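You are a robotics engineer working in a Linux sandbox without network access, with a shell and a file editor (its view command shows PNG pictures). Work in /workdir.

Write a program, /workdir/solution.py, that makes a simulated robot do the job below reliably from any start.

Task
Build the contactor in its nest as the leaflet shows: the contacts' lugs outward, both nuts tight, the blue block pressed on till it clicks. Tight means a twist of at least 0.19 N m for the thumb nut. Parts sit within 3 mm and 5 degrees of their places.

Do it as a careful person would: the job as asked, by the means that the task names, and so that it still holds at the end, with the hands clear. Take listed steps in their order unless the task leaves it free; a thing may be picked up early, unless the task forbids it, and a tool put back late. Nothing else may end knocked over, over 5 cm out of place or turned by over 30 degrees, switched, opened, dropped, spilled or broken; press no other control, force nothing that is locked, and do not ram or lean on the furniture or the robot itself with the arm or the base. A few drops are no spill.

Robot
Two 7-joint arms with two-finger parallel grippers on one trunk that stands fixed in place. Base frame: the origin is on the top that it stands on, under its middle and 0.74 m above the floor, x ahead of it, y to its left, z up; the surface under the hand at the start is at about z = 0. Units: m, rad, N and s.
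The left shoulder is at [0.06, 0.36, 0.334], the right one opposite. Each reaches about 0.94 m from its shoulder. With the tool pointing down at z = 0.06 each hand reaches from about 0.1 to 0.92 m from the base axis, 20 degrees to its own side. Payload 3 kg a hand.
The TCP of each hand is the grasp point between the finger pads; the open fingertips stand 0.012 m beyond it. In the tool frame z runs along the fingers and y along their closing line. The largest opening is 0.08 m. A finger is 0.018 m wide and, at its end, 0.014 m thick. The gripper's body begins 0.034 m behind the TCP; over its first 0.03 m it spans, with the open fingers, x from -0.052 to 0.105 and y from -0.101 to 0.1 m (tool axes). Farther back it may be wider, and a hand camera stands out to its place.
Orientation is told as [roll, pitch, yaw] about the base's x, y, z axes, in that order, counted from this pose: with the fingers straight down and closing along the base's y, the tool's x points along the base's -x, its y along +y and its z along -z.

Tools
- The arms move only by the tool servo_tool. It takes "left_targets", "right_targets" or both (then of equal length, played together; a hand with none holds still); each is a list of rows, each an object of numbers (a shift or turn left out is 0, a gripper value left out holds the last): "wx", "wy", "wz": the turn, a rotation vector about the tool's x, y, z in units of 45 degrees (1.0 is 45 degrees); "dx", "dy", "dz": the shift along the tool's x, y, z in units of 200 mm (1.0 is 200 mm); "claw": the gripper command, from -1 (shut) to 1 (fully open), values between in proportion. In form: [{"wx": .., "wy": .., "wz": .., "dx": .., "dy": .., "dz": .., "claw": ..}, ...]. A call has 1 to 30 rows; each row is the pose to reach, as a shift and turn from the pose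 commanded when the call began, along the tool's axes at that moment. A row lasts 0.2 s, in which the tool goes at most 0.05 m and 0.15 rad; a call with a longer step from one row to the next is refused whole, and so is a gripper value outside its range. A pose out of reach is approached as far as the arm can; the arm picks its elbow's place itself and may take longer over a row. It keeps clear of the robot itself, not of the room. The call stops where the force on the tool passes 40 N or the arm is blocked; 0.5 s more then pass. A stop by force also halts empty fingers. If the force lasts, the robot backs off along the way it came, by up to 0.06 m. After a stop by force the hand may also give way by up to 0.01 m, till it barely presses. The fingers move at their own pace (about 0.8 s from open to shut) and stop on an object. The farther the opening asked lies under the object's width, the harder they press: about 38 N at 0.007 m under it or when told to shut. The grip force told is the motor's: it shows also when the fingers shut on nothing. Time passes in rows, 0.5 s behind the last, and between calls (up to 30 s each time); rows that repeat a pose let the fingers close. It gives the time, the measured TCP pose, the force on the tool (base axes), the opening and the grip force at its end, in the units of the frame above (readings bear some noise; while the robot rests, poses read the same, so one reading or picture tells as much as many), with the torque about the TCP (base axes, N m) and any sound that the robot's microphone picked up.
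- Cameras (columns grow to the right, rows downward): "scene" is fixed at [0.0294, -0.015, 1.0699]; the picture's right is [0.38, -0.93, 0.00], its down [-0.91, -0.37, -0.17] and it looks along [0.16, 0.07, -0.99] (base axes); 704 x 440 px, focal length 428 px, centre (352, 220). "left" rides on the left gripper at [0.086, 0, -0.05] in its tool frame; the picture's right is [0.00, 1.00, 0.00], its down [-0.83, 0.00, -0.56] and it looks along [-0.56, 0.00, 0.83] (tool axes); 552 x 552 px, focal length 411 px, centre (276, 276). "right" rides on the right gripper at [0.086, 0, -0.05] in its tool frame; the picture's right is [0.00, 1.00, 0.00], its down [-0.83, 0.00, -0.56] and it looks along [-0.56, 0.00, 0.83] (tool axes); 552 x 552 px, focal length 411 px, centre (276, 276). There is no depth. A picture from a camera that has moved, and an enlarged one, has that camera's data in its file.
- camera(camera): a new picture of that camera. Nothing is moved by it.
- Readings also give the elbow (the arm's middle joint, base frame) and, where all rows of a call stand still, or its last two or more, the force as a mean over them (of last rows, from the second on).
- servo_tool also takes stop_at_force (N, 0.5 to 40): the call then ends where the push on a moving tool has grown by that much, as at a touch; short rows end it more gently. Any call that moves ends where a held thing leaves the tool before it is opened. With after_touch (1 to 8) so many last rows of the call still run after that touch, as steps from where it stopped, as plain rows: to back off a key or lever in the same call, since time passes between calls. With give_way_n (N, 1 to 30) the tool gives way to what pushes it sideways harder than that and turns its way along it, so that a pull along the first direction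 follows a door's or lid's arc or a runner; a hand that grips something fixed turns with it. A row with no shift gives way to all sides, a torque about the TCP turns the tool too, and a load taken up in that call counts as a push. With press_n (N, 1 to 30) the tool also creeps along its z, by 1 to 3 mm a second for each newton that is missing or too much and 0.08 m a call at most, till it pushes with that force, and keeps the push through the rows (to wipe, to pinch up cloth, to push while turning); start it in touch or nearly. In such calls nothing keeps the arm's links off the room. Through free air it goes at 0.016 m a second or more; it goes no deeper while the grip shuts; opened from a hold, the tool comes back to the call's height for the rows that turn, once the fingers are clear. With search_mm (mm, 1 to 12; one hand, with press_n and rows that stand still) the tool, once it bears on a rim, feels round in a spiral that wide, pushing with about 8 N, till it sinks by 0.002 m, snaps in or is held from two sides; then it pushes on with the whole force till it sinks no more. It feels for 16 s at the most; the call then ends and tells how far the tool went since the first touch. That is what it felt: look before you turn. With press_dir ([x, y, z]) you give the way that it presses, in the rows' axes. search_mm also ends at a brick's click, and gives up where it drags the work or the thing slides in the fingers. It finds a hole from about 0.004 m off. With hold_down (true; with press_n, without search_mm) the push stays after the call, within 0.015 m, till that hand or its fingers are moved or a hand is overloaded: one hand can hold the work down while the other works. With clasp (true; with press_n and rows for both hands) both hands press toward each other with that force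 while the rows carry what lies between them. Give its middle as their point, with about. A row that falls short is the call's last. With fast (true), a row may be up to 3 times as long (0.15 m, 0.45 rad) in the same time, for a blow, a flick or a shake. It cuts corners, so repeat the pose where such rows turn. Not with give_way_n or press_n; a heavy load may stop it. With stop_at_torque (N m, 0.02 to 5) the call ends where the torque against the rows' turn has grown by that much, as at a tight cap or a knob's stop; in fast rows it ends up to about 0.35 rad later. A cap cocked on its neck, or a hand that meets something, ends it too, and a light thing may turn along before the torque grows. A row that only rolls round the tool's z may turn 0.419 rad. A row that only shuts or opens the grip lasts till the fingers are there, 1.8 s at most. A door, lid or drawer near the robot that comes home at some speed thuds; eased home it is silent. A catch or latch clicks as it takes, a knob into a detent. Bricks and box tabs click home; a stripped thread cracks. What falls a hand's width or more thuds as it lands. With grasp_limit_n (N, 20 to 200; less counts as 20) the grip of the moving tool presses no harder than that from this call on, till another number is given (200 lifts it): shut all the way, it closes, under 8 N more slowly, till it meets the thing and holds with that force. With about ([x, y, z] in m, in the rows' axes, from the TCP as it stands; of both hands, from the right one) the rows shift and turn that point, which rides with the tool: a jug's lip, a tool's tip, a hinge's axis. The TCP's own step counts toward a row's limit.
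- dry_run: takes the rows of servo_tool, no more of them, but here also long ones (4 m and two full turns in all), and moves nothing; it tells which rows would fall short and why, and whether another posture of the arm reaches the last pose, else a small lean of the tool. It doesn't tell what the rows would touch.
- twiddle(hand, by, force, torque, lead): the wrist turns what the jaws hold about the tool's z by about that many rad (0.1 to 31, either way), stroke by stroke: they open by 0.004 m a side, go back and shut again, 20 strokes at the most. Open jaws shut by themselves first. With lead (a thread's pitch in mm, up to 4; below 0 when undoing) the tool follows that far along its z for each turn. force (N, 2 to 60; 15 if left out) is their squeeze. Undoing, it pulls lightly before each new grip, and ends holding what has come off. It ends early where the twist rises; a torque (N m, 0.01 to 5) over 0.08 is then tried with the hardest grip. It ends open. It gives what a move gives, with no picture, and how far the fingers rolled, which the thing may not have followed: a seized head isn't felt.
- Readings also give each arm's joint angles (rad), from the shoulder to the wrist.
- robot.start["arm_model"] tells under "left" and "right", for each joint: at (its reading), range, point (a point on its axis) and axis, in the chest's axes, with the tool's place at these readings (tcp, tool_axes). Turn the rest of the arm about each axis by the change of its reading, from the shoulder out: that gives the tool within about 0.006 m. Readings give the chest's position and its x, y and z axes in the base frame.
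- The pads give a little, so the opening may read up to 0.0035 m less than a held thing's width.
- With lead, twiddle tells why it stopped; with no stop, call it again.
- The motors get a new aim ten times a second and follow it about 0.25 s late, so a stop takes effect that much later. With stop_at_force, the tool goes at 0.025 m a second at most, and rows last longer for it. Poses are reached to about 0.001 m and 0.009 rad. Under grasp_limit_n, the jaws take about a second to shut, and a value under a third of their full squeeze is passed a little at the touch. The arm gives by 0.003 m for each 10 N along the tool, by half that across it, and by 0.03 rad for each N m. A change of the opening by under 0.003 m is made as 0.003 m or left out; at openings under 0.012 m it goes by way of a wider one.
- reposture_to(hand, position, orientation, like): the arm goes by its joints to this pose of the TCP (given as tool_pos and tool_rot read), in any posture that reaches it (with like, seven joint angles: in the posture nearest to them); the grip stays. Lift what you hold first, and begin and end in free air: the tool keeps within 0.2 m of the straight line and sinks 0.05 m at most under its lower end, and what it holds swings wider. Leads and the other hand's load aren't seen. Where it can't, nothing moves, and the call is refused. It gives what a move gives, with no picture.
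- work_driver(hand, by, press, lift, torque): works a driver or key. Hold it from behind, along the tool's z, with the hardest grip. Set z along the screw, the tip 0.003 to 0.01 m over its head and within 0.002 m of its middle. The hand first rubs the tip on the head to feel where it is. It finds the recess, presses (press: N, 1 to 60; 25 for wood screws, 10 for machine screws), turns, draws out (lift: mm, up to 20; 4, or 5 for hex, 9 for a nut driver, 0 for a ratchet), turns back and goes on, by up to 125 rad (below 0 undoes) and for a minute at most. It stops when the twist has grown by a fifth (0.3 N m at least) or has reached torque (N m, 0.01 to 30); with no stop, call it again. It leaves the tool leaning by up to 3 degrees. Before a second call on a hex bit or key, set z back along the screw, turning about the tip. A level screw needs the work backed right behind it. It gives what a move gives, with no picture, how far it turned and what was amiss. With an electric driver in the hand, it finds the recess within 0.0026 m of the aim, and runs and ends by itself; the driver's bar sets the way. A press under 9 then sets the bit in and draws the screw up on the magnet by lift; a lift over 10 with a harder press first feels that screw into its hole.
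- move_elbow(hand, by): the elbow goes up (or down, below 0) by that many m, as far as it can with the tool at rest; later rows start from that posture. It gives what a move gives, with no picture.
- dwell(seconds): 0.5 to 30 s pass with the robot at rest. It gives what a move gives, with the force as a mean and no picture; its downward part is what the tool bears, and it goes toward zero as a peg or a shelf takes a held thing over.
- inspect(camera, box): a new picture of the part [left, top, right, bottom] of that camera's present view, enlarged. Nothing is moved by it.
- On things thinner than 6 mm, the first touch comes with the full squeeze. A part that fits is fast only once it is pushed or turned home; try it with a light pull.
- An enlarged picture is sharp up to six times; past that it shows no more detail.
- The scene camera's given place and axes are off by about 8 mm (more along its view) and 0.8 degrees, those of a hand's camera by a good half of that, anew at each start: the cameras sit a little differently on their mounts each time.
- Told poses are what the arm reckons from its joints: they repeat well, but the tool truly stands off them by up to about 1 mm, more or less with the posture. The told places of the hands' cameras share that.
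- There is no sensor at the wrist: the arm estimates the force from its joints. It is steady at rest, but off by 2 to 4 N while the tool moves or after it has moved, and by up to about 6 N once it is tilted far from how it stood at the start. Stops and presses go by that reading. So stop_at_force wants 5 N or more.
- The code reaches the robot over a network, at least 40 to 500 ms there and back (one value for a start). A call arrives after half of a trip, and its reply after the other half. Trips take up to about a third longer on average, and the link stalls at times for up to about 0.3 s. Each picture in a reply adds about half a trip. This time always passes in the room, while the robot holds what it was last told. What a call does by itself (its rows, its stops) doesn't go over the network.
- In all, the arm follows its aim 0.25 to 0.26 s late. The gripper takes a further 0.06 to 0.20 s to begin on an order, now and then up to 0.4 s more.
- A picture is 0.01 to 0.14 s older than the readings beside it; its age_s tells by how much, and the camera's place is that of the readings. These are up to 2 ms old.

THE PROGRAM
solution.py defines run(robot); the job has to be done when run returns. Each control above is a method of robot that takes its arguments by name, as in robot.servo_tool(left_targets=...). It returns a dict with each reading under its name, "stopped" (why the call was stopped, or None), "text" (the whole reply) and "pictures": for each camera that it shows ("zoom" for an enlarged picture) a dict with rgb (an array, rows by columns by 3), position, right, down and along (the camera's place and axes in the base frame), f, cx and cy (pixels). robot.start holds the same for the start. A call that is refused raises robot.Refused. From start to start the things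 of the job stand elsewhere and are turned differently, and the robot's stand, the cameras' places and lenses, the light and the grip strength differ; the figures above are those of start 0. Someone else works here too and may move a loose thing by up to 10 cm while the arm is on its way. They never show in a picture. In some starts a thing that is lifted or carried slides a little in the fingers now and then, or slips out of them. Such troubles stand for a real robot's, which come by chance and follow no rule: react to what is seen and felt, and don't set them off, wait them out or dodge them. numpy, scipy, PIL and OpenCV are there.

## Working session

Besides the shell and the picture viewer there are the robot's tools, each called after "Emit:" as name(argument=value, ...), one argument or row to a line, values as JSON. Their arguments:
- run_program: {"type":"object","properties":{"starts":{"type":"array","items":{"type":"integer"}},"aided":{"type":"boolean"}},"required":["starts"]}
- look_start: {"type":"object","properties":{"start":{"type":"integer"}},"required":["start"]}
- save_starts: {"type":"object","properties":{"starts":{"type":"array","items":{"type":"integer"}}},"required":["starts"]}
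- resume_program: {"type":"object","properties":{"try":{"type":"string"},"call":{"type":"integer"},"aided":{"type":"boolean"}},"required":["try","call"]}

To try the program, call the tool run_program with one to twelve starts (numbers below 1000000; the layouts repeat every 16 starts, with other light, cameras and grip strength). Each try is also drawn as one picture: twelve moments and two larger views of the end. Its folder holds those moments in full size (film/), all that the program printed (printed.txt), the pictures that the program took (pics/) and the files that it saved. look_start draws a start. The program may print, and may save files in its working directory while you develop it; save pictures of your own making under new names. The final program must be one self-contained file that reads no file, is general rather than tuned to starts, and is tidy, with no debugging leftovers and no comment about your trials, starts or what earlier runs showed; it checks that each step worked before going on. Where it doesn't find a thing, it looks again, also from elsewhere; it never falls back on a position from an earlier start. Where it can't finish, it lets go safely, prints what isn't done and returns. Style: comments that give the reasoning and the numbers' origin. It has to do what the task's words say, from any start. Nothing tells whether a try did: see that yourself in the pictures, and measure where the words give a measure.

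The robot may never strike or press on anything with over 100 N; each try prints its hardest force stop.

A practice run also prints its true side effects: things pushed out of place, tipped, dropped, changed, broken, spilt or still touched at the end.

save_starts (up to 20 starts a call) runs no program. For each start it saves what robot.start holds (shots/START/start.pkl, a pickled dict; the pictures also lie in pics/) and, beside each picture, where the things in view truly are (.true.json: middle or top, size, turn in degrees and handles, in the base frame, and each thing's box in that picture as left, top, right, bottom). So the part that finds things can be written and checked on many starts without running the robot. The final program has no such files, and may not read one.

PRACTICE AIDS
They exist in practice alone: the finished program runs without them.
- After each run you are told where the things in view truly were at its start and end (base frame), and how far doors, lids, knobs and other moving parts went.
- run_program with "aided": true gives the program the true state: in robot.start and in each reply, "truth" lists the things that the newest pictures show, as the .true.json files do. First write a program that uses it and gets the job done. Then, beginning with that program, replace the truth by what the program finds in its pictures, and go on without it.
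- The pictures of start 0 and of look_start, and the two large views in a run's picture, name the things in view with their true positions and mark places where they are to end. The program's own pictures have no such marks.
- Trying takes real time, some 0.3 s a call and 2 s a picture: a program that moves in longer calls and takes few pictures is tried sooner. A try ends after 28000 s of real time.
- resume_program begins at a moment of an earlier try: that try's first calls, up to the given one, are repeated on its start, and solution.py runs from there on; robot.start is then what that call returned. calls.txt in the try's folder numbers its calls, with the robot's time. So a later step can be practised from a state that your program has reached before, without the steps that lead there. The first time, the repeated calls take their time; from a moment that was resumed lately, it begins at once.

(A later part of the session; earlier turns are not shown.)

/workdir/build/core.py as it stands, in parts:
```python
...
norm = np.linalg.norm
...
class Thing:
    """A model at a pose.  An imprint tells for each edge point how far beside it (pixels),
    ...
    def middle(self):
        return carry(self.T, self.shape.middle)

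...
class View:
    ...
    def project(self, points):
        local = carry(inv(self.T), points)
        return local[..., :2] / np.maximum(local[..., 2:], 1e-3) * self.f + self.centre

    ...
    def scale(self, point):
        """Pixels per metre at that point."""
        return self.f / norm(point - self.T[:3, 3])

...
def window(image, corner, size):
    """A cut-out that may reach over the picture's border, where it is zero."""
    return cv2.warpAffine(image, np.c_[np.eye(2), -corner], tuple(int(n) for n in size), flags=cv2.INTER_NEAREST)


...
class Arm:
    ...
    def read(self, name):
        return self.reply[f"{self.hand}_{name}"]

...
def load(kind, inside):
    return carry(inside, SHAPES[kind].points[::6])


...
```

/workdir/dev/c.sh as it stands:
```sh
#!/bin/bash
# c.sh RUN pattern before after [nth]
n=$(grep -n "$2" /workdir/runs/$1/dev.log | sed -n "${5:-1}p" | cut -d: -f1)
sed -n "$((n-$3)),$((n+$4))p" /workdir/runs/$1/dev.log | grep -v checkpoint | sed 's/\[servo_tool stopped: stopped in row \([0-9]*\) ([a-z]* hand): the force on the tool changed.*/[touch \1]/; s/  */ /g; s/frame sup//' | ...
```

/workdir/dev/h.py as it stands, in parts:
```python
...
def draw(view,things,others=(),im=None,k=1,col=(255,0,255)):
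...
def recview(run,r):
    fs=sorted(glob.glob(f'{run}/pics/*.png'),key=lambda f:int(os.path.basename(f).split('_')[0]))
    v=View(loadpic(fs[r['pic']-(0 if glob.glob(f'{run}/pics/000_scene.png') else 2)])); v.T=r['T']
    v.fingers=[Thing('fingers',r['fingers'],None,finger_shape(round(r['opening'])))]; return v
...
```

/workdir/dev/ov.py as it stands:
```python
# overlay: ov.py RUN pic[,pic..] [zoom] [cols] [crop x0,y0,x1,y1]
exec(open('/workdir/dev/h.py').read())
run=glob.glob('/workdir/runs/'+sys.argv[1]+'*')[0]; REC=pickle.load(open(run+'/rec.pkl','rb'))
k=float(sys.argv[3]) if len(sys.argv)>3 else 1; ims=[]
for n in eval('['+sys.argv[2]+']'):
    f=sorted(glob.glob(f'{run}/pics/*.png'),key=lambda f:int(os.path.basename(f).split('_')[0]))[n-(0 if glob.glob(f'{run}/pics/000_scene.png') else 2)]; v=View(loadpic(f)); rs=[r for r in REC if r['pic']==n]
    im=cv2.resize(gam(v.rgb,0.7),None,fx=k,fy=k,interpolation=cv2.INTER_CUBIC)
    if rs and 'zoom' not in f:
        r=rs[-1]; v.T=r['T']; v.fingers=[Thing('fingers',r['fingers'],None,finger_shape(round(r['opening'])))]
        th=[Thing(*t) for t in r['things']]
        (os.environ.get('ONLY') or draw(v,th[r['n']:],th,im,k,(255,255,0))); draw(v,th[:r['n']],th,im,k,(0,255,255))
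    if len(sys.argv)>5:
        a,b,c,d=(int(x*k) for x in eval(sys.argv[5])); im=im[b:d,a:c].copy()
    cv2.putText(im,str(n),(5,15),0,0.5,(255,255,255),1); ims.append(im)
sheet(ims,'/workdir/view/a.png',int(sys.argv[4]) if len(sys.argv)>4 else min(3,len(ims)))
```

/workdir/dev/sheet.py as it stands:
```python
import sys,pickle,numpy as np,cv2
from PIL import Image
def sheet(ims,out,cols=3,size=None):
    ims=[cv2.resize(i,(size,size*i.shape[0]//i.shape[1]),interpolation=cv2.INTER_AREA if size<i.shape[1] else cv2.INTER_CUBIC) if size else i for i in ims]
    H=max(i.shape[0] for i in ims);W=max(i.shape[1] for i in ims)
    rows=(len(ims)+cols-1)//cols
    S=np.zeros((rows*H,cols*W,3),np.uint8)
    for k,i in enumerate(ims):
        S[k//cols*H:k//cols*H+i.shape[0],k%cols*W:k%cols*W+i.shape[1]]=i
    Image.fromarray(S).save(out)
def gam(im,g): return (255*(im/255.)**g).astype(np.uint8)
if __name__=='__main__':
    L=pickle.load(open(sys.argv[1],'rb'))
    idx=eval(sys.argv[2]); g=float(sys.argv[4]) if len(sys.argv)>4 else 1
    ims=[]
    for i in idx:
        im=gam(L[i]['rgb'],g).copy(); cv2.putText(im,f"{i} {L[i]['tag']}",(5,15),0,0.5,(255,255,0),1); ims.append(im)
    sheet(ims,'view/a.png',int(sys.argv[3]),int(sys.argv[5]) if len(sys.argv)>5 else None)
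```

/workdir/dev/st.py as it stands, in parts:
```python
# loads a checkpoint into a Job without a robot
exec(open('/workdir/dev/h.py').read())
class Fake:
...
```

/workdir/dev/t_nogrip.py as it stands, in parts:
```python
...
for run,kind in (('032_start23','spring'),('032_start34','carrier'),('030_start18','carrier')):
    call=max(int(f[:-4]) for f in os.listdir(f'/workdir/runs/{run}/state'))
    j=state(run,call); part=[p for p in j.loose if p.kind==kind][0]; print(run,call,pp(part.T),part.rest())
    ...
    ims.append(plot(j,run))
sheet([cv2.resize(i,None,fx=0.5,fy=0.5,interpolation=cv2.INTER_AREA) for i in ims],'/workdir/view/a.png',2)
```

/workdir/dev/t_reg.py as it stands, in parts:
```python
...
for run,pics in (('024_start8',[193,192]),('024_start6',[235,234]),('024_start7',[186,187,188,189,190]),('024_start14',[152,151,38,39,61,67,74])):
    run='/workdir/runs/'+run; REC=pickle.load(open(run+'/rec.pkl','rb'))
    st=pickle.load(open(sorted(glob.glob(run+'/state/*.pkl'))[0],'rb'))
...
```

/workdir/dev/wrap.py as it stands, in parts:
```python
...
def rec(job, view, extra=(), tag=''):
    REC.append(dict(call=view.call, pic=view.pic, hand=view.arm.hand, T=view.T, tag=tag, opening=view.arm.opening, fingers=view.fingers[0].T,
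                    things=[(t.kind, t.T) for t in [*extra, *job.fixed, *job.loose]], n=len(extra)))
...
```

Emit:
run_program(
  starts=[0,3,6,9,10,11],
)

```text
start 0: the program ran to its end; ended at 901 s after 544 calls; force stops 0; side effects: none; picture: runs/033_start0/film.png
truly, at the start (base frame, m): magnet coil middle [0.3, 0.317, 0.014], turned -12.0 degrees; return spring middle [0.442, 0.133, 0.007], turned -48.0 degrees; contact carrier middle [0.239, 0.444, 0.02], turned 132.0 degrees; contact bridge middle [0.369, -0.081, 0.006], turned 96.0 degrees; contact bridge middle [0.366, -0.15, 0.006], turned -35.0 degrees; contact bridge middle [0.251, -0.18, 0.006], turned 157.0 degrees; terminal rail middle [0.078, 0.163, 0.011], turned 91.0 degrees; fixed contact middle [0.12, 0.059, 0.01], turned 20.0 degrees; fixed contact middle [0.181, -0.248, 0.01], turned 59.0 degrees; fixed contact middle [0.154, -0.035, 0.01], turned -130.0 degrees; terminal rail middle [0.382, 0.448, 0.011], turned 160.0 degrees; fixed contact middle [0.396, 0.031, 0.01], turned 64.0 degrees; fixed contact middle [0.301, 0.011, 0.01], turned 18.0 degrees; fixed contact middle [0.335, -0.288, 0.01], turned 68.0 degrees; arc chute middle [0.412, 0.276, 0.02], turned 110.0 degrees; thumb nut middle [0.097, -0.078, 0.007], turned -80.0 degrees
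truly, at the end (base frame, m): magnet coil middle [0.3, 0.15, 0.026], turned 180.0 degrees; return spring middle [0.301, 0.15, 0.047], turned -11.0 degrees; contact carrier middle [0.3, 0.15, 0.074], turned 90.0 degrees; contact bridge middle [0.369, -0.081, 0.006], turned 96.0 degrees; contact bridge middle [0.366, -0.15, 0.006], turned -35.0 degrees; contact bridge middle [0.251, -0.18, 0.006], turned 157.0 degrees; terminal rail middle [0.271, 0.15, 0.077], turned 90.0 degrees; fixed contact middle [0.27, 0.119, 0.086], turned -90.0 degrees; fixed contact middle [0.332, 0.179, 0.086], turned 89.0 degrees; fixed contact middle [0.269, 0.149, 0.086], turned -89.0 degrees; terminal rail middle [0.331, 0.149, 0.077], turned 90.0 degrees; fixed contact middle [0.477, 0.15, 0.01], turned 91.0 degrees; fixed contact middle [0.332, 0.119, 0.086], turned 89.0 degrees; fixed contact middle [0.332, 0.15, 0.086], turned 90.0 degrees; arc chute middle [0.412, 0.276, 0.02], turned 110.0 degrees; thumb nut middle [0.097, -0.078, 0.007], turned -80.0 degrees
Setback: test throw
Setback: the right arm stopped on its way: it fell short
Setback: test throw
Setback: test throw
Setback: no contact can be taken from where it lies
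Setback: no contact can be taken from where it lies
Setback: no contact can be taken from where it lies
Setback: no contact can be taken from where it lies
Setback: no contact can be taken from where it lies
Setback: no contact can be taken from where it lies
Setback: no contact can be taken from where it lies
Setback: no contact can be taken from where it lies
NOT FINISHED no further contact could be built in

start 3: the program ran to its end; ended at 1018 s after 699 calls; force stops 0; side effects: none; picture: runs/033_start3/film.png
truly, at the start (base frame, m): magnet coil middle [0.516, 0.261, 0.014], turned 5.0 degrees; return spring middle [0.322, 0.117, 0.007], turned -125.0 degrees; contact carrier middle [0.121, -0.027, 0.02], turned 84.0 degrees; contact bridge middle [0.217, -0.407, 0.006], turned -79.0 degrees; contact bridge middle [0.273, -0.227, 0.006], turned 174.0 degrees; contact bridge middle [0.209, -0.256, 0.006], turned -62.0 degrees; terminal rail middle [0.288, 0.267, 0.011], turned -107.0 degrees; fixed contact middle [0.406, -0.108, 0.01], turned -145.0 degrees; fixed contact middle [0.319, -0.189, 0.01], turned 154.0 degrees; fixed contact middle [0.269, -0.351, 0.01], turned 67.0 degrees; terminal rail middle [0.418, 0.19, 0.011], turned -72.0 degrees; fixed contact middle [0.369, -0.369, 0.01], turned 33.0 degrees; fixed contact middle [0.399, -0.26, 0.01], turned -88.0 degrees; fixed contact middle [0.372, -0.196, 0.01], turned 178.0 degrees; arc chute middle [0.119, 0.132, 0.02], turned -180.0 degrees; thumb nut middle [0.426, -0.448, 0.007], turned 121.0 degrees
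truly, at the end (base frame, m): magnet coil middle [0.3, -0.05, 0.026], turned 0.0 degrees; return spring middle [0.299, -0.05, 0.047], turned 47.0 degrees; contact carrier middle [0.3, -0.05, 0.074], turned 90.0 degrees; contact bridge middle [0.217, -0.407, 0.006], turned -79.0 degrees; contact bridge middle [0.273, -0.227, 0.006], turned 174.0 degrees; contact bridge middle [0.209, -0.256, 0.006], turned -63.0 degrees; terminal rail middle [0.33, -0.05, 0.077], turned -90.0 degrees; fixed contact middle [0.268, -0.08, 0.086], turned -91.0 degrees; fixed contact middle [0.331, -0.08, 0.086], turned 90.0 degrees; fixed contact middle [0.331, -0.05, 0.086], turned 90.0 degrees; terminal rail middle [0.269, -0.05, 0.077], turned -90.0 degrees; fixed contact middle [0.369, -0.369, 0.01], turned 33.0 degrees; fixed contact middle [0.331, -0.022, 0.082], turned -166.0 degrees; fixed contact middle [0.268, -0.05, 0.086], turned -90.0 degrees; arc chute middle [0.119, 0.132, 0.02], turned -180.0 degrees; thumb nut middle [0.426, -0.448, 0.007], turned 121.0 degrees
Setback: test throw
Setback: test throw
Setback: test throw
Setback: test throw
Setback: test throw

start 6: the program ran to its end; ended at 1300 s after 894 calls; force stops 0; side effects: none; picture: runs/033_start6/film.png
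truly, at the start (base frame, m): magnet coil middle [0.027, 0.215, 0.014], turned -93.0 degrees; return spring middle [0.446, 0.031, 0.007], turned -146.0 degrees; contact carrier middle [0.186, 0.1, 0.02], turned 85.0 degrees; contact bridge middle [0.47, -0.196, 0.006], turned 12.0 degrees; contact bridge middle [0.456, -0.063, 0.006], turned -68.0 degrees; contact bridge middle [0.238, -0.321, 0.006], turned 19.0 degrees; terminal rail middle [0.422, 0.122, 0.011], turned 8.0 degrees; fixed contact middle [0.352, -0.267, 0.01], turned -164.0 degrees; fixed contact middle [0.206, 0.003, 0.01], turned 58.0 degrees; fixed contact middle [0.211, -0.141, 0.01], turned -133.0 degrees; terminal rail middle [0.43, 0.352, 0.011], turned -93.0 degrees; fixed contact middle [0.304, -0.343, 0.01], turned 4.0 degrees; fixed contact middle [0.414, -0.32, 0.01], turned -173.0 degrees; fixed contact middle [0.151, -0.071, 0.01], turned 151.0 degrees; arc chute middle [0.404, 0.211, 0.02], turned -161.0 degrees; thumb nut middle [0.471, -0.343, 0.007], turned 4.0 degrees
truly, at the end (base frame, m): contact carrier middle [0.3, 0.001, 0.074], turned 90.0 degrees; contact bridge middle [0.398, 0.232, 0.038], turned 81.0 degrees; contact bridge middle [0.299, 0.031, 0.089], turned -90.0 degrees; contact bridge middle [0.3, -0.029, 0.089], turned 90.0 degrees; terminal rail middle [0.271, 0.001, 0.077], turned -90.0 degrees; fixed contact middle [0.27, 0.001, 0.086], turned -90.0 degrees; fixed contact middle [0.332, 0.031, 0.086], turned 90.0 degrees; fixed contact middle [0.27, -0.029, 0.086], turned -90.0 degrees; terminal rail middle [0.331, 0.0, 0.077], turned -90.0 degrees; fixed contact middle [0.332, 0.001, 0.086], turned 91.0 degrees; fixed contact middle [0.332, -0.029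, 0.086], turned 91.0 degrees; fixed contact middle [0.269, 0.031, 0.086], turned -90.0 degrees; arc chute middle [0.404, 0.211, 0.02], turned -161.0 degrees; thumb nut middle [0.471, -0.343, 0.007], turned 4.0 degrees; thumb nut middle [0.363, -0.357, 0.007], turned -30.0 degrees; auxiliary block middle [0.276, -0.199, 0.013], turned 105.0 degrees
Setback: test throw
Setback: test throw
Setback: the fingers closed to 0.0 mm on the bridge

start 9: the program ran to its end; ended at 847 s after 296 calls; force stops 0; side effects: none; picture: runs/033_start9/film.png
truly, at the start (base frame, m): magnet coil middle [0.457, -0.114, 0.014], turned -99.0 degrees; return spring middle [0.362, -0.184, 0.007], turned 97.0 degrees; contact carrier middle [0.259, 0.202, 0.02], turned -38.0 degrees; contact bridge middle [0.305, -0.23, 0.006], turned -115.0 degrees; contact bridge middle [0.211, -0.243, 0.006], turned 21.0 degrees; terminal rail middle [0.138, 0.201, 0.011], turned 87.0 degrees; fixed contact middle [0.172, 0.051, 0.01], turned 178.0 degrees; fixed contact middle [0.19, -0.439, 0.01], turned 163.0 degrees; terminal rail middle [0.335, 0.329, 0.011], turned 19.0 degrees; fixed contact middle [0.356, -0.297, 0.01], turned -168.0 degrees; fixed contact middle [0.173, -0.113, 0.01], turned 16.0 degrees; fixed contact middle [0.416, 0.001, 0.01], turned -81.0 degrees; arc chute middle [0.421, 0.186, 0.02], turned -13.0 degrees; thumb nut middle [0.13, -0.144, 0.007], turned 175.0 degrees; thumb nut middle [0.248, -0.322, 0.007], turned 82.0 degrees; auxiliary block middle [0.348, -0.427, 0.013], turned -165.0 degrees
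truly, at the end (base frame, m): magnet coil middle [0.273, -0.04, 0.038], turned 77.0 degrees; return spring middle [0.362, -0.184, 0.007], turned 97.0 degrees; contact carrier middle [0.259, 0.202, 0.02], turned -38.0 degrees; contact bridge middle [0.324, 0.122, 0.006], turned -91.0 degrees; contact bridge middle [0.305, -0.23, 0.006], turned -115.0 degrees; contact bridge middle [0.211, -0.243, 0.006], turned 21.0 degrees; fixed contact middle [0.172, 0.051, 0.01], turned 178.0 degrees; fixed contact middle [0.19, -0.439, 0.01], turned 163.0 degrees; terminal rail middle [0.335, 0.329, 0.011], turned 19.0 degrees; fixed contact middle [0.356, -0.297, 0.01], turned -168.0 degrees; fixed contact middle [0.173, -0.113, 0.01], turned 16.0 degrees; fixed contact middle [0.439, 0.081, 0.01], turned -91.0 degrees; arc chute middle [0.421, 0.186, 0.02], turned -13.0 degrees; thumb nut middle [0.13, -0.144, 0.007], turned 175.0 degrees; thumb nut middle [0.248, -0.322, 0.007], turned 82.0 degrees; auxiliary block middle [0.348, -0.427, 0.013], turned -165.0 degrees
Setback: test throw
Setback: no coil can be taken from where it lies
Setback: no coil can be taken from where it lies
Setback: no coil can be taken from where it lies
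Setback: no coil can be taken from where it lies
Setback: no coil can be taken from where it lies
Setback: no coil can be taken from where it lies
Setback: no coil can be taken from where it lies
NOT FINISHED no further coil could be built in

start 10: the program ran to its end; ended at 1002 s after 745 calls; force stops 0; side effects: none; picture: runs/033_start10/film.png
truly, at the start (base frame, m): magnet coil middle [0.418, 0.032, 0.014], turned -177.0 degrees; return spring middle [0.28, 0.155, 0.007], turned 118.0 degrees; contact carrier middle [0.277, 0.074, 0.02], turned -168.0 degrees; contact bridge middle [0.439, -0.238, 0.006], turned 51.0 degrees; contact bridge middle [0.429, -0.122, 0.006], turned 136.0 degrees; contact bridge middle [0.279, -0.232, 0.006], turned -65.0 degrees; terminal rail middle [0.227, 0.29, 0.011], turned -63.0 degrees; fixed contact middle [0.397, -0.409, 0.01], turned -54.0 degrees; terminal rail middle [0.432, 0.158, 0.011], turned -75.0 degrees; fixed contact middle [0.337, -0.235, 0.01], turned -27.0 degrees; fixed contact middle [0.445, -0.022, 0.01], turned -91.0 degrees; fixed contact middle [0.376, -0.158, 0.01], turned 171.0 degrees; arc chute middle [0.144, 0.16, 0.02], turned 166.0 degrees; thumb nut middle [0.302, -0.379, 0.007], turned 162.0 degrees; thumb nut middle [0.403, -0.329, 0.007], turned -61.0 degrees; auxiliary block middle [0.228, -0.354, 0.013], turned 144.0 degrees
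truly, at the end (base frame, m): magnet coil middle [0.301, -0.05, 0.026], turned -90.0 degrees; return spring middle [0.301, -0.05, 0.047], turned -171.0 degrees; contact carrier middle [0.3, -0.049, 0.074], turned 90.0 degrees; contact bridge middle [0.301, -0.049, 0.089], turned 90.0 degrees; contact bridge middle [0.386, -0.349, 0.014], turned 142.0 degrees; contact bridge middle [0.3, -0.079, 0.089], turned -90.0 degrees; terminal rail middle [0.331, -0.049, 0.077], turned -90.0 degrees; fixed contact middle [0.27, -0.08, 0.086], turned -90.0 degrees; fixed contact middle [0.332, -0.079, 0.086], turned 90.0 degrees; fixed contact middle [0.27, -0.05, 0.086], turned -90.0 degrees; terminal rail middle [0.271, -0.05, 0.077], turned -90.0 degrees; fixed contact middle [0.332, -0.049, 0.086], turned 90.0 degrees; fixed contact middle [0.27, -0.02, 0.086], turned -91.0 degrees; fixed contact middle [0.332, -0.02, 0.086], turned 88.0 degrees; arc chute middle [0.144, 0.16, 0.02], turned 166.0 degrees; thumb nut middle [0.302, -0.379, 0.007], turned 162.0 degrees
Setback: the spring stops 6 mm over its seat
Setback: the carrier is not to be seen in the fingers
Setback: the fingers met something over the rail
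Setback: test throw
Setback: test throw
Setback: test throw

start 11: the program ran to its end; ended at 1604 s after 808 calls; force stops 0; side effects: none; picture: runs/033_start11/film.png
truly, at the start (base frame, m): magnet coil middle [0.476, 0.292, 0.014], turned 36.0 degrees; return spring middle [0.397, -0.068, 0.007], turned -177.0 degrees; contact carrier middle [0.391, 0.334, 0.02], turned 71.0 degrees; contact bridge middle [0.213, -0.179, 0.006], turned -129.0 degrees; contact bridge middle [0.207, -0.283, 0.006], turned 57.0 degrees; contact bridge middle [0.298, -0.263, 0.006], turned -151.0 degrees; terminal rail middle [0.267, 0.204, 0.011], turned 67.0 degrees; fixed contact middle [0.399, -0.379, 0.01], turned 137.0 degrees; fixed contact middle [0.438, -0.278, 0.01], turned 97.0 degrees; fixed contact middle [0.113, 0.035, 0.01], turned -104.0 degrees; terminal rail middle [0.076, 0.225, 0.011], turned 6.0 degrees; fixed contact middle [0.125, -0.042, 0.01], turned 26.0 degrees; fixed contact middle [0.274, -0.192, 0.01], turned -162.0 degrees; fixed contact middle [0.17, -0.031, 0.01], turned -176.0 degrees; arc chute middle [0.39, 0.109, 0.02], turned -123.0 degrees; thumb nut middle [0.256, -0.448, 0.007], turned 113.0 degrees
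truly, at the end (base frame, m): contact carrier middle [0.25, 0.0, 0.074], turned 90.0 degrees; contact bridge middle [0.249, 0.03, 0.089], turned 90.0 degrees; contact bridge middle [0.25, -0.029, 0.089], turned 90.0 degrees; contact bridge middle [0.25, 0.001, 0.089], turned 90.0 degrees; terminal rail middle [0.28, 0.0, 0.077], turned 90.0 degrees; fixed contact middle [0.281, 0.0, 0.086], turned 89.0 degrees; fixed contact middle [0.281, 0.029, 0.086], turned 89.0 degrees; fixed contact middle [0.219, 0.031, 0.085], turned -91.0 degrees; fixed contact middle [0.281, -0.03, 0.086], turned 89.0 degrees; fixed contact middle [0.219, 0.001, 0.085], turned -90.0 degrees; fixed contact middle [0.219, -0.029, 0.085], turned -91.0 degrees; arc chute middle [0.25, 0.001, 0.095], turned -90.0 degrees; thumb nut middle [0.249, -0.058, 0.115], turned 41.0 degrees; thumb nut middle [0.25, 0.058, 0.115], turned 16.0 degrees; auxiliary block middle [0.268, -0.133, 0.013], turned 85.0 degrees; magnet frame middle [0.25, 0.0, 0.063], turned -90.0 degrees
Setback: test throw
Setback: the right arm stopped on its way: it fell short
Setback: test throw
Setback: test throw
```

```bash
cd /workdir; for s in 0 3 6 9 10 11; do echo "== $s"; grep -A9 "TEST throw" runs/033_start$s/dev.log | grep "TEST\|HUNT\|new\|gone\|PICK" | sed 's/  */ /g' | cut -c1-130; done; grep -h HUNT runs/033*/dev.log | wc -l
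```

```text
== 0
 306 TEST throw contact on nest (346,168,106) 28d
 310 new contact (478,151,-0) 92d rest 0 pic 92
 311 PICK contact right (120,61,0) 21d w 2.9 hand (126,46,24) 21d -> (-30,30,76) 180d drop 0.002 rest 0 0
 361 TEST throw contact on bridge (248,-168,31) 62d
 386 HUNT contact [ 264. -175. 15.] sup 0.69 (252,-167,10) 63d tilt 3 rest 0 slant 3 pics [110, 111, 112] cpu 257
 390 PICK contact left (252,-167,10) 63d tilt 3 w 2.9 hand (266,-176,34) 63d tilt 3 -> (0,-30,76) 0d drop 0.002 rest 0 0
 461 TEST throw contact on bridge (358,-151,31) 59d
 476 new contact (349,-142,18) -125d tilt 90 rest 1 pic 135
 478 PICK contact right (349,-142,18) -125d tilt 90 w 20.8 hand (339,-136,17) -35d tilt 50 -> MAT (441,-162,7) -150d tilt 10 drop 
 485 PICK contact right (357,-146,18) -123d tilt 90 w 20.8 hand (347,-140,17) -33d tilt 50 -> MAT (382,-241,7) -120d tilt 10 drop 
== 3
 173 TEST throw spring on contact (346,-217,39) 20d
 177 new spring (328,-250,0) 0d rest 0 pic 54
 191 HUNT spring [ 328. -250. 7.] sup 0.61 (329,-247,1) -10d tilt 2 rest 0 slant 2 pics [55, 56, 57] cpu 56
 196 PICK spring left (329,-247,0) -10d w 31.6 hand (329,-247,16) 50d -> (0,0,40) -100d drop 0.0 rest 0 0
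 250 TEST throw carrier on bridge (221,-240,31) 63d
 275 HUNT carrier [ 220. -240. 15.] sup 0.80 (221,-227,9) 73d tilt 13 rest 0 slant 13 pics [77, 78, 79] cpu 39
 280 PICK carrier left (221,-227,9) 73d tilt 13 w 0.0 hand (219,-223,25) 74d -> MAT (321,116,8) 60d tilt 13 drop None rest 0 0
 370 TEST throw rail on nest (298,-66,137) 87d
 389 HUNT rail [298. -52. 97.] sup 0.32 (279,-63,68) -76d tilt 80 rest 1 slant 61 pics [111, 112, 113] cpu 33
 398 HUNT rail [298. -52. 50.] sup 0.80 (199,-55,7) 82d tilt 36 rest 0 slant 36 pics [114, 115, 116] cpu 33
 404 PICK rail left (199,-55,7) 82d tilt 36 w 0.0 hand (193,-117,16) -98d tilt 27 -> MAT (303,175,8) -150d tilt 37 drop None rest 
 410 PICK rail left (199,-54,7) 82d tilt 34 w 0.0 hand (192,-117,22) 82d tilt 30 -> MAT (374,160,7) 90d tilt 34 drop None rest 0 0
 622 TEST throw contact on nest (297,14,137) -74d
 626 gone contact (367,-367,0) 33d pic 167
 626 new contact (368,-370,-0) 33d rest 0 pic 167
 632 new contact (230,174,0) -40d rest 0 pic 171
 633 PICK contact left (268,-350,-0) 68d w 2.9 hand (283,-356,24) 68d -> (-0,-30,76) -0d drop 0.002 rest 0 0
 671 TEST throw contact on nest (316,-18,114) -36d
 690 HUNT contact [298. -52. 97.] sup 0.44 (329,-22,91) 14d tilt 151 rest 2 slant 55 pics [186, 187, 188] cpu 246
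 699 HUNT contact [298. -52. 50.] sup 0.58 (328,-22,91) 14d tilt 155 rest 2 slant 52 pics [189, 190, 191] cpu 229
== 6
 122 TEST throw coil on nest (333,-75,138) 15d
 132 gone block (303,-168,-0) 142d pic 42
 132 new block (274,-200,-0) 105d rest 0 pic 42
 132 new coil (378,-177,0) 73d rest 0 pic 42
 136 PICK coil left (378,-177,0) 73d w 42 hand (380,-172,34) 73d -> (0,0,12) -0d drop 0.0 rest 0 0
 609 TEST throw bridge on chute (398,232,59) 81d
 632 HUNT bridge [398. 233. 15.] sup 0.69 (313,86,22) -156d tilt 125 rest 3 slant 41 pics [194, 195, 196] cpu 156
 634 PICK bridge left (313,86,22) -156d tilt 125 w 0.0 hand (306,100,23) 114d tilt 27 -> MAT (336,279,26) 120d tilt 125 drop None 
 643 gone nut (365,-358,0) 0d pic 198
== 9
 111 TEST throw coil on nest (268,-91,92) 56d
 134 HUNT coil [298. -51. 97.] sup 0.30 (315,-64,63) -109d tilt 82 rest 1 slant 39 pics [43, 44, 45] cpu 33
 143 HUNT coil [298. -51. 50.] sup 0.76 (283,-44,33) -102d tilt 67 rest 1 slant 23 pics [46, 47, 48] cpu 35
 144 gone contact (170,51,0) 177d pic 49
 144 new contact (171,51,0) 178d rest 0 pic 49
== 10
 383 TEST throw contact on contact (205,-186,39) -0d
 398 new contact (196,-187,10) 148d tilt 152 rest 2 pic 126
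 407 PICK contact left (196,-187,10) 148d tilt 152 w 0.0 hand (184,-206,13) 58d -> MAT (124,-83,11) 60d tilt 153 drop None rest 2 
 614 TEST throw contact on bridge (285,-224,31) 106d
 630 new contact (305,-225,18) -78d tilt 90 rest 1 pic 174
 639 HUNT contact [ 296. -227. 17.] sup 0.60 (288,-229,11) 102d tilt 2 rest 0 slant 2 pics [175, 176, 177] cpu 261
 644 PICK contact left (288,-229,11) 102d tilt 2 w 2.9 hand (305,-226,35) -78d tilt 2 -> (-30,30,76) 180d drop 0.002 rest 0 0
 707 TEST throw bridge on nut (393,-342,34) 142d
 711 new bridge (381,-343,0) 163d rest 0 pic 195
 720 HUNT bridge [ 381. -343. 5.] sup 0.48 (388,-347,9) 142d tilt 30 rest 0 slant 30 pics [196, 197, 198] cpu 127
 721 PICK bridge right (439,-240,-0) 52d w 15.8 hand (439,-240,17) 142d -> (-0,-0,83) 0d drop 0.006500000000000001 rest 0 0
== 11
 345 TEST throw contact on nut (385,-233,34) 51d
 349 new contact (398,-221,10) 5d tilt 90 rest 3 pic 107
 350 PICK contact right (112,34,0) -104d w 2.9 hand (96,38,24) -104d -> (30,30,76) 180d drop 0.002 rest 0 0
 544 TEST throw bridge on nut (371,-228,34) 24d
 548 new bridge (353,-237,8) 68d tilt 90 rest 1 pic 154
 549 PICK bridge left (298,-264,0) 29d w 45.8 hand (298,-264,17) -151d -> (0,0,83) 180d drop 0.0025 rest 0 0
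 679 TEST throw nut on block (276,-132,46) -0d
 698 HUNT nut [ 276. -131. 15.] sup 0.86 (276,-131,26) -3d rest 0 slant 1 pics [198, 199, 200] cpu 80
 699 PICK nut right (276,-131,26) -3d w 24.4 hand (276,-131,44) -103d -> (58,0,108) -100d drop 0.0 rest 0 0
30
```

```bash
cd /workdir && grep -H HUNT runs/033*/dev.log | sed 's/runs.033_//; s/.dev.log://; s/  */ /g; s/pics.*cpu/cpu/' | cut -c1-120; cat > dev/t_hunt.py <<'EOF'
exec(open('/workdir/dev/h.py').read())
class A: pass
def cases(pattern):
    for run in sorted(glob.glob(f'/workdir/runs/{pattern}')):
        if not os.path.exists(run+'/rec.pkl'): continue
        REC=[r for r in pickle.load(open(run+'/rec.pkl','rb')) if r['tag']=='hunt']
        for g in sorted({r['group'] for r in REC}):
            yield os.path.basename(run),g,[r for r in REC if r['group']==g]
def setup(run,rs):
    views=[recview('/workdir/runs/'+run,r) for r in rs]; r=rs[0]
    known=[Thing(*t) for t in r['things'][1:]]; known=[t for t in known if norm(t.middle()-r['point'])<0.25]
    return views,r['kind'],r['point'],known
def tile(v,part,known,text,size=230):
    c=np.clip(v.project(part.middle()),0,551); h=max(60,int(0.75*norm(part.shape.high-part.shape.low)*v.scale(part.middle())))
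    im=draw(v,[part],known,k=2,col=(0,255,255)); im=window(im,(2*(c-h)).astype(int),(4*h,4*h)); im=cv2.resize(im,(size,size),interpolation=cv2.INTER_AREA)
    cv2.putText(im,text,(2,12),0,0.42,(255,255,0),1); return im
if __name__=='__main__':
    ims=[]
    for run,g,rs in cases(sys.argv[1]):
        views,kind,point,known=setup(run,rs)
        ims.append(tile(views[0],Thing(*rs[0]['things'][0]),known,f"{run[9:]}/{g} {kind} {rs[0]['sure']:.2f}"))
    sheet(ims,'/workdir/view/a.png',6)
EOF
python3 dev/t_hunt.py '033*'
```

```text
start0 386 HUNT contact [ 264. -175. 15.] sup 0.69 (252,-167,10) 63d tilt 3 rest 0 slant 3 cpu 257
start10 639 HUNT contact [ 296. -227. 17.] sup 0.60 (288,-229,11) 102d tilt 2 rest 0 slant 2 cpu 261
start10 720 HUNT bridge [ 381. -343. 5.] sup 0.48 (388,-347,9) 142d tilt 30 rest 0 slant 30 cpu 127
start11 698 HUNT nut [ 276. -131. 15.] sup 0.86 (276,-131,26) -3d rest 0 slant 1 cpu 80
start3 191 HUNT spring [ 328. -250. 7.] sup 0.61 (329,-247,1) -10d tilt 2 rest 0 slant 2 cpu 56
start3 275 HUNT carrier [ 220. -240. 15.] sup 0.80 (221,-227,9) 73d tilt 13 rest 0 slant 13 cpu 39
start3 389 HUNT rail [298. -52. 97.] sup 0.32 (279,-63,68) -76d tilt 80 rest 1 slant 61 cpu 33
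start3 398 HUNT rail [298. -52. 50.] sup 0.80 (199,-55,7) 82d tilt 36 rest 0 slant 36 cpu 33
start3 690 HUNT contact [298. -52. 97.] sup 0.44 (329,-22,91) 14d tilt 151 rest 2 slant 55 cpu 246
start3 699 HUNT contact [298. -52. 50.] sup 0.58 (328,-22,91) 14d tilt 155 rest 2 slant 52 cpu 229
start6 632 HUNT bridge [398. 233. 15.] sup 0.69 (313,86,22) -156d tilt 125 rest 3 slant 41 cpu 156
start6 656 HUNT bridge [304. 101. 15.] sup 0.33 (243,38,31) -48d tilt 86 rest 1 slant 6 cpu 135
start6 665 HUNT bridge [301. -1. 50.] sup 0.44 (340,-0,26) -180d tilt 96 rest 1 slant 6 cpu 121
start6 762 HUNT bridge [301. -1. 97.] sup 0.26 (351,-49,66) -97d tilt 91 rest 1 slant 13 cpu 119
start6 771 HUNT bridge [361. -1. 15.] sup 0.35 (500,69,35) -97d tilt 126 rest 3 slant 37 cpu 104
start6 780 HUNT bridge [241. -1. 15.] sup 0.25 (310,77,33) 49d tilt 126 rest 1 slant 48 cpu 102
start9 134 HUNT coil [298. -51. 97.] sup 0.30 (315,-64,63) -109d tilt 82 rest 1 slant 39 cpu 33
start9 143 HUNT coil [298. -51. 50.] sup 0.76 (283,-44,33) -102d tilt 67 rest 1 slant 23 cpu 35
start9 159 HUNT coil [298. -51. 97.] sup 0.29 (311,-54,60) 78d tilt 19 rest 0 slant 19 cpu 34
start9 168 HUNT coil [298. -51. 50.] sup 0.79 (258,-38,44) 77d tilt 113 rest 1 slant 23 cpu 34
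start9 184 HUNT coil [298. -51. 97.] sup 0.28 (289,-53,70) 66d tilt 107 rest 1 slant 18 cpu 33
start9 193 HUNT coil [298. -51. 50.] sup 0.78 (258,-38,44) 77d tilt 113 rest 1 slant 23 cpu 36
start9 209 HUNT coil [298. -51. 97.] sup 0.31 (308,-50,48) 79d tilt 19 rest 0 slant 19 cpu 33
start9 218 HUNT coil [298. -51. 50.] sup 0.78 (283,-44,33) -103d tilt 67 rest 1 slant 23 cpu 34
start9 234 HUNT coil [298. -51. 97.] sup 0.30 (337,-66,103) -94d tilt 104 rest 1 slant 25 cpu 34
start9 243 HUNT coil [298. -51. 50.] sup 0.79 (258,-38,44) 78d tilt 113 rest 1 slant 23 cpu 37
start9 259 HUNT coil [298. -51. 97.] sup 0.30 (308,-68,97) 96d tilt 81 rest 1 slant 34 cpu 36
start9 268 HUNT coil [298. -51. 50.] sup 0.79 (283,-44,33) -102d tilt 67 rest 1 slant 23 cpu 36
start9 284 HUNT coil [298. -51. 97.] sup 0.29 (309,-69,102) 108d tilt 78 rest 1 slant 53 cpu 34
start9 293 HUNT coil [298. -51. 50.] sup 0.76 (258,-38,44) 78d tilt 113 rest 1 slant 23 cpu 32
```

View /workdir/view/a.png

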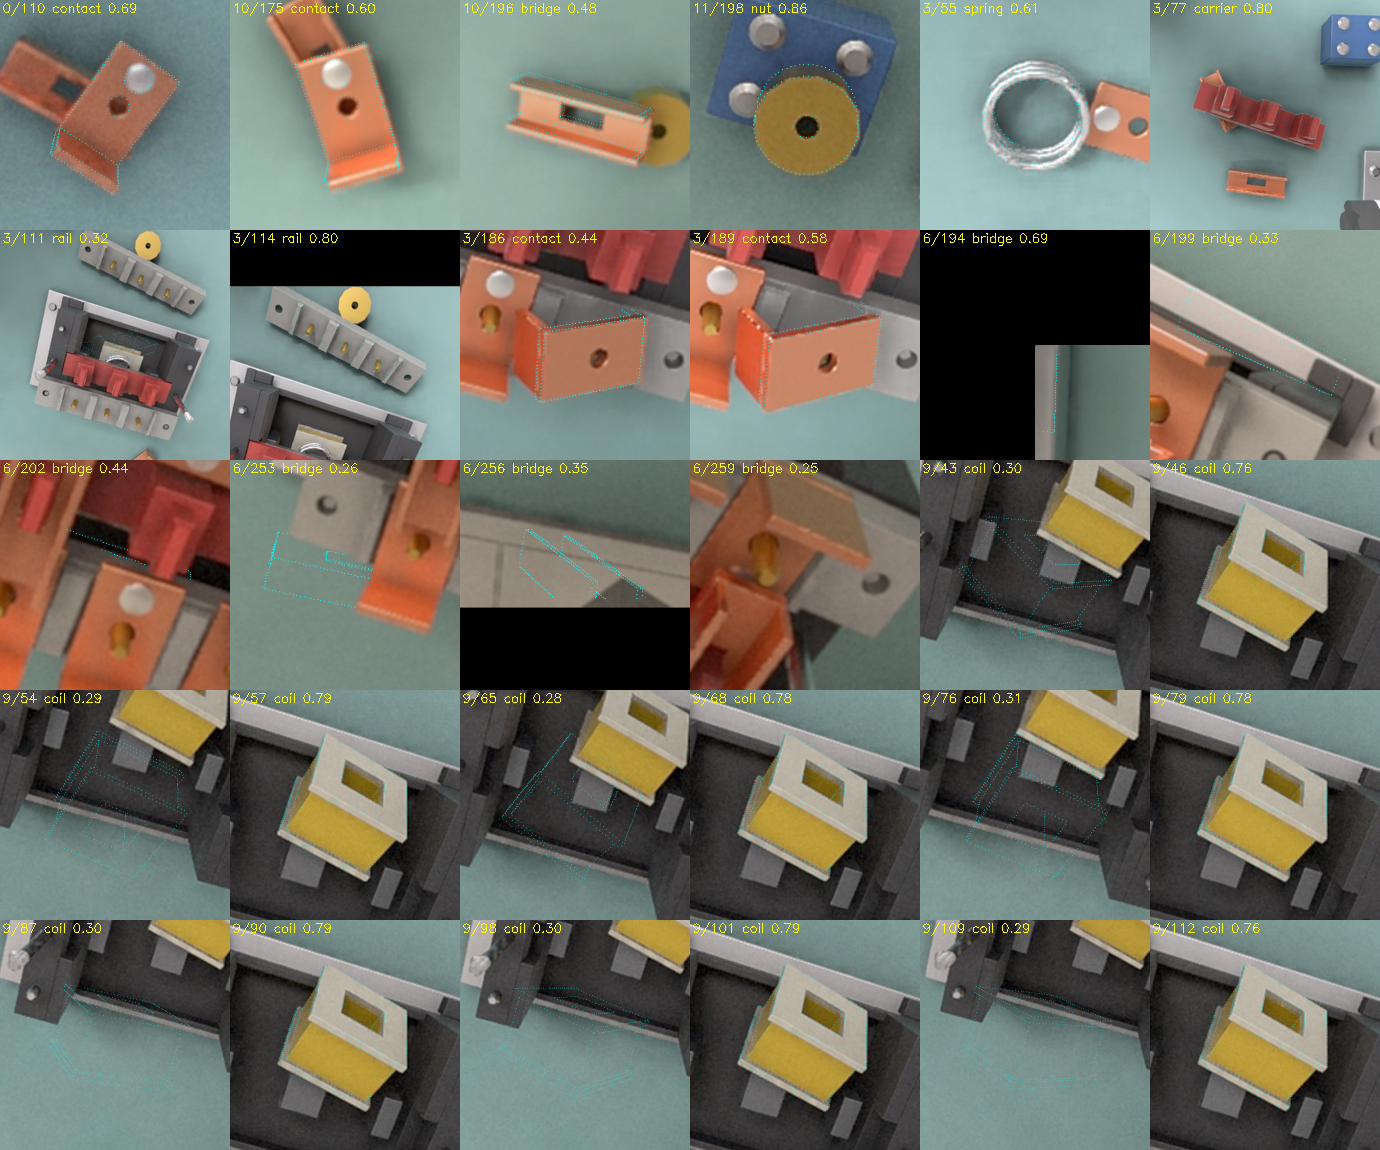

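```bash
cd /workdir && grep "gauge\|calibrated" runs/033_start10/dev.log | cut -c1-150; W=150 dev/c.sh 033_start10 "spring stops" 36 14 | grep -v held;  dev/c.sh 033_start10 "carrier is not" 4 8; dev/c.sh 033_start10 "over the rail" 4 8
```

```text
  43    calibrated 4 0.74 0.72 0.71 0.70
  43 gauge right -0.9 4.6 1.1 0.0 -0.1 -0.5 frame 300.8 -50.7 -0.2 -0.0 0.0 89.8 nest -0.1 0.1 -0.0 0.0 -0.0 -0.0
  60    calibrated 4 0.77 0.80 0.79 0.75
  60 gauge left -1.9 1.8 -3.8 -0.2 -0.2 -0.4 frame 301.0 -48.7 -0.2 -0.0 0.0 90.0 nest -0.1 0.0 -0.0 0.0 -0.0 -0.0
 128 off 1.8 -0.9 23.7 -0.1 -0.2 0.3  0.75 F [-0.4, -1.1, 0.9]
 130 off -0.5 -0.1 13.4 -0.2 -0.2 -0.2  0.78 F [-0.8, -0.6, 0.3]
 132 off 0.9 -0.2 8.8 -0.2 -0.2 -0.2  0.77 F [-1.6, -0.2, -1.5]
 134 off 0.1 -0.8 8.8 0.2 0.1 -0.2  0.78 F [-1.2, 0.0, -1.6]
 136 off -0.4 0.1 7.7 0.2 0.1 -0.2  0.78 F [-0.5, 0.2, -0.9]
 137 [touch 5]
 138 off -0.3 -0.1 5.1 0.2 0.2 -0.2  0.77 F [-1.2, -0.4, 0.5]
 138 left 5.1
 140 off -0.8 0.7 8.0 0.2 0.1 -0.2  0.79 F [-1.0, -0.4, -1.5]
 142 off 0.5 -0.4 9.0 0.2 0.1 -0.2  0.80 F [-1.1, 0.0, -0.6]
 143 [touch 4]
 144 off 0.8 -0.0 5.8 0.2 0.1 -0.2  0.78 F [-1.1, -0.4, 1.1]
 144 left 5.8
 146 off 0.8 -0.1 7.7 0.1 0.2 -0.2  0.77 F [-0.5, 0.0, -0.1]
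 147 [touch 4]
 148 off 0.7 -0.4 5.3 0.0 0.2 -0.2  0.77 F [-0.4, -0.7, 1.7]
 148 left 5.3
 150 off 0.7 -0.5 8.2 0.1 0.2 -0.2  0.76 F [0.0, 0.1, 0.1]
 152 off -0.3 0.9 9.7 0.2 0.1 -0.2  0.77 F [0.2, -0.3, -0.3]
 153 [touch 4]
 154 off -0.0 1.3 6.0 0.2 0.2 -0.2  0.79 F [-0.4, -0.3, -0.5]
 154 left 6.0
 155 >> Setback: the spring stops 6 mm over its seat
 155 RECOVER at (300,-46,62) -51d gripping True
 166 PICK spring right (420,-20,-0) 30d w 31.6 hand (420,-20,16) -170d -> (0,0,40) -20d drop 0.0 rest 0 0
 173 took -0.2 -1.9 -1.0 0.1 -0.2 -0.0 z 0.0 sup 0.64 open 30.7 pic 63
 177 off 1.8 0.6 23.1 -0.0 0.5 0.1  0.74 F [-0.3, -0.1, 0.4]
 179 off -0.2 -0.0 13.2 0.3 0.1 0.1  0.74 F [-0.5, 0.2, 0.0]
 181 off -0.5 -0.0 8.5 -0.2 -0.4 0.1  0.73 F [-0.4, -0.6, -0.8]
 182 [touch 7]
 183 off 0.5 0.2 -0.3 -0.1 0.2 0.1  0.79 F [-0.6, -1.1, 0.2]

 186 SITS spring -0.2 -0.5 0.5 0.1 -0.3 0.0 sup 0.52 0.49 0.48 0.37 0.40 pic 68
 188 PICK carrier right (277,75,0) 12d w 5 hand (248,67,45) -78d tilt 15 -> MAT (460,320,0) 0d drop None rest 0 0
 191 not sighted carrier pic 69
 201 >> Setback: the carrier is not to be seen in the fingers
 201 RECOVER at (247,65,44) -78d tilt 15 gripping False
 215 new carrier (277,75,0) 12d rest 0 pic 77
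 217 PICK carrier left (277,75,0) 12d w 73.8 hand (277,75,28) 102d -> MAT (120,-80,0) 0d drop None rest 0 0
 220 gone carrier (277,75,0) 12d pic 78
 220 new carrier (277,75,1) 12d rest 0 pic 78
 222 PICK carrier left (277,75,1) 12d w 73.8 hand (277,75,29) 102d -> MAT (120,-80,0) 0d drop None rest 0 0

 310 PICK rail right (227,290,-0) 117d w 65 hand (227,290,27) 27d -> (-0,-30,66) 0d drop 0.0 rest 0 0
 316 [reach] ar as the arm can: row 2 (row 2: the arm would meet the robot's body; short by 0.005 m and 0.0 rad)
 316 short 0.2 -0.2 9.6 -0.0 -0.1 0.0 at (226,289,36) 27d [0.822, 0.908, 0.564, 1.662, -0.648, 0.766, -1.918]
 316 >> Setback: the fingers met something over the rail
 316 RECOVER at (226,289,36) 27d gripping False
 320 new rail (227,288,0) 117d rest 0 pic 104
 321 [dry] row 6, 7, 8, 9, 10, 11, 12 (row 6: the arm would meet the robot's body; short by 0.014 m and 0.
 322 [dry] row 6, 7, 8, 9, 10, 11, 12 (row 6: the arm would meet the robot's body; short by 0.014 m and 0.
 323 PICK rail right (227,288,0) 117d w 65 hand (227,288,28) 27d -> (-0,-30,66) 0d drop 0.0 rest 0 0
 326 reconsider rail rest 0 pic 105
 330 took 0.0 -0.7 0.2 0.1 -0.2 -0.0 z 0.7 sup 0.68 open 63.8 pic 106
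```

```bash
cd /workdir && grep -m8 "took\|held" runs/033_start10/dev.log | tail -2; grep -A3 -m1 "PICK spring" runs/033_start10/dev.log; python3 dev/ov.py 033_start10 46,52,63,69,70,72 0.85 3
```

```text
 102    held 0.2 0.1 1.2 -0.3 0.3 -0.1 sup 0.76 open 41.8 pic 38
 104    held 0.1 0.1 1.2 -0.3 0.3 -0.1 sup 0.81 open 41.8 pic 39
 115 PICK spring right (281,155,0) -0d w 31.6 hand (281,155,16) -40d -> (0,0,40) -100d drop 0.0 rest 0 0
 124    took 1.6 -2.2 0.4 0.1 -0.0 -0.0 z 0.2 sup 0.62 open 31.5 pic 45
 128    held 1.6 -2.2 0.5 0.0 -0.0 -0.0 sup 0.58 open 31.3 pic 46
 128       off 1.8 -0.9 23.7 -0.1 -0.2 0.3 frame sup 0.75 F [-0.4, -1.1, 0.9]
```

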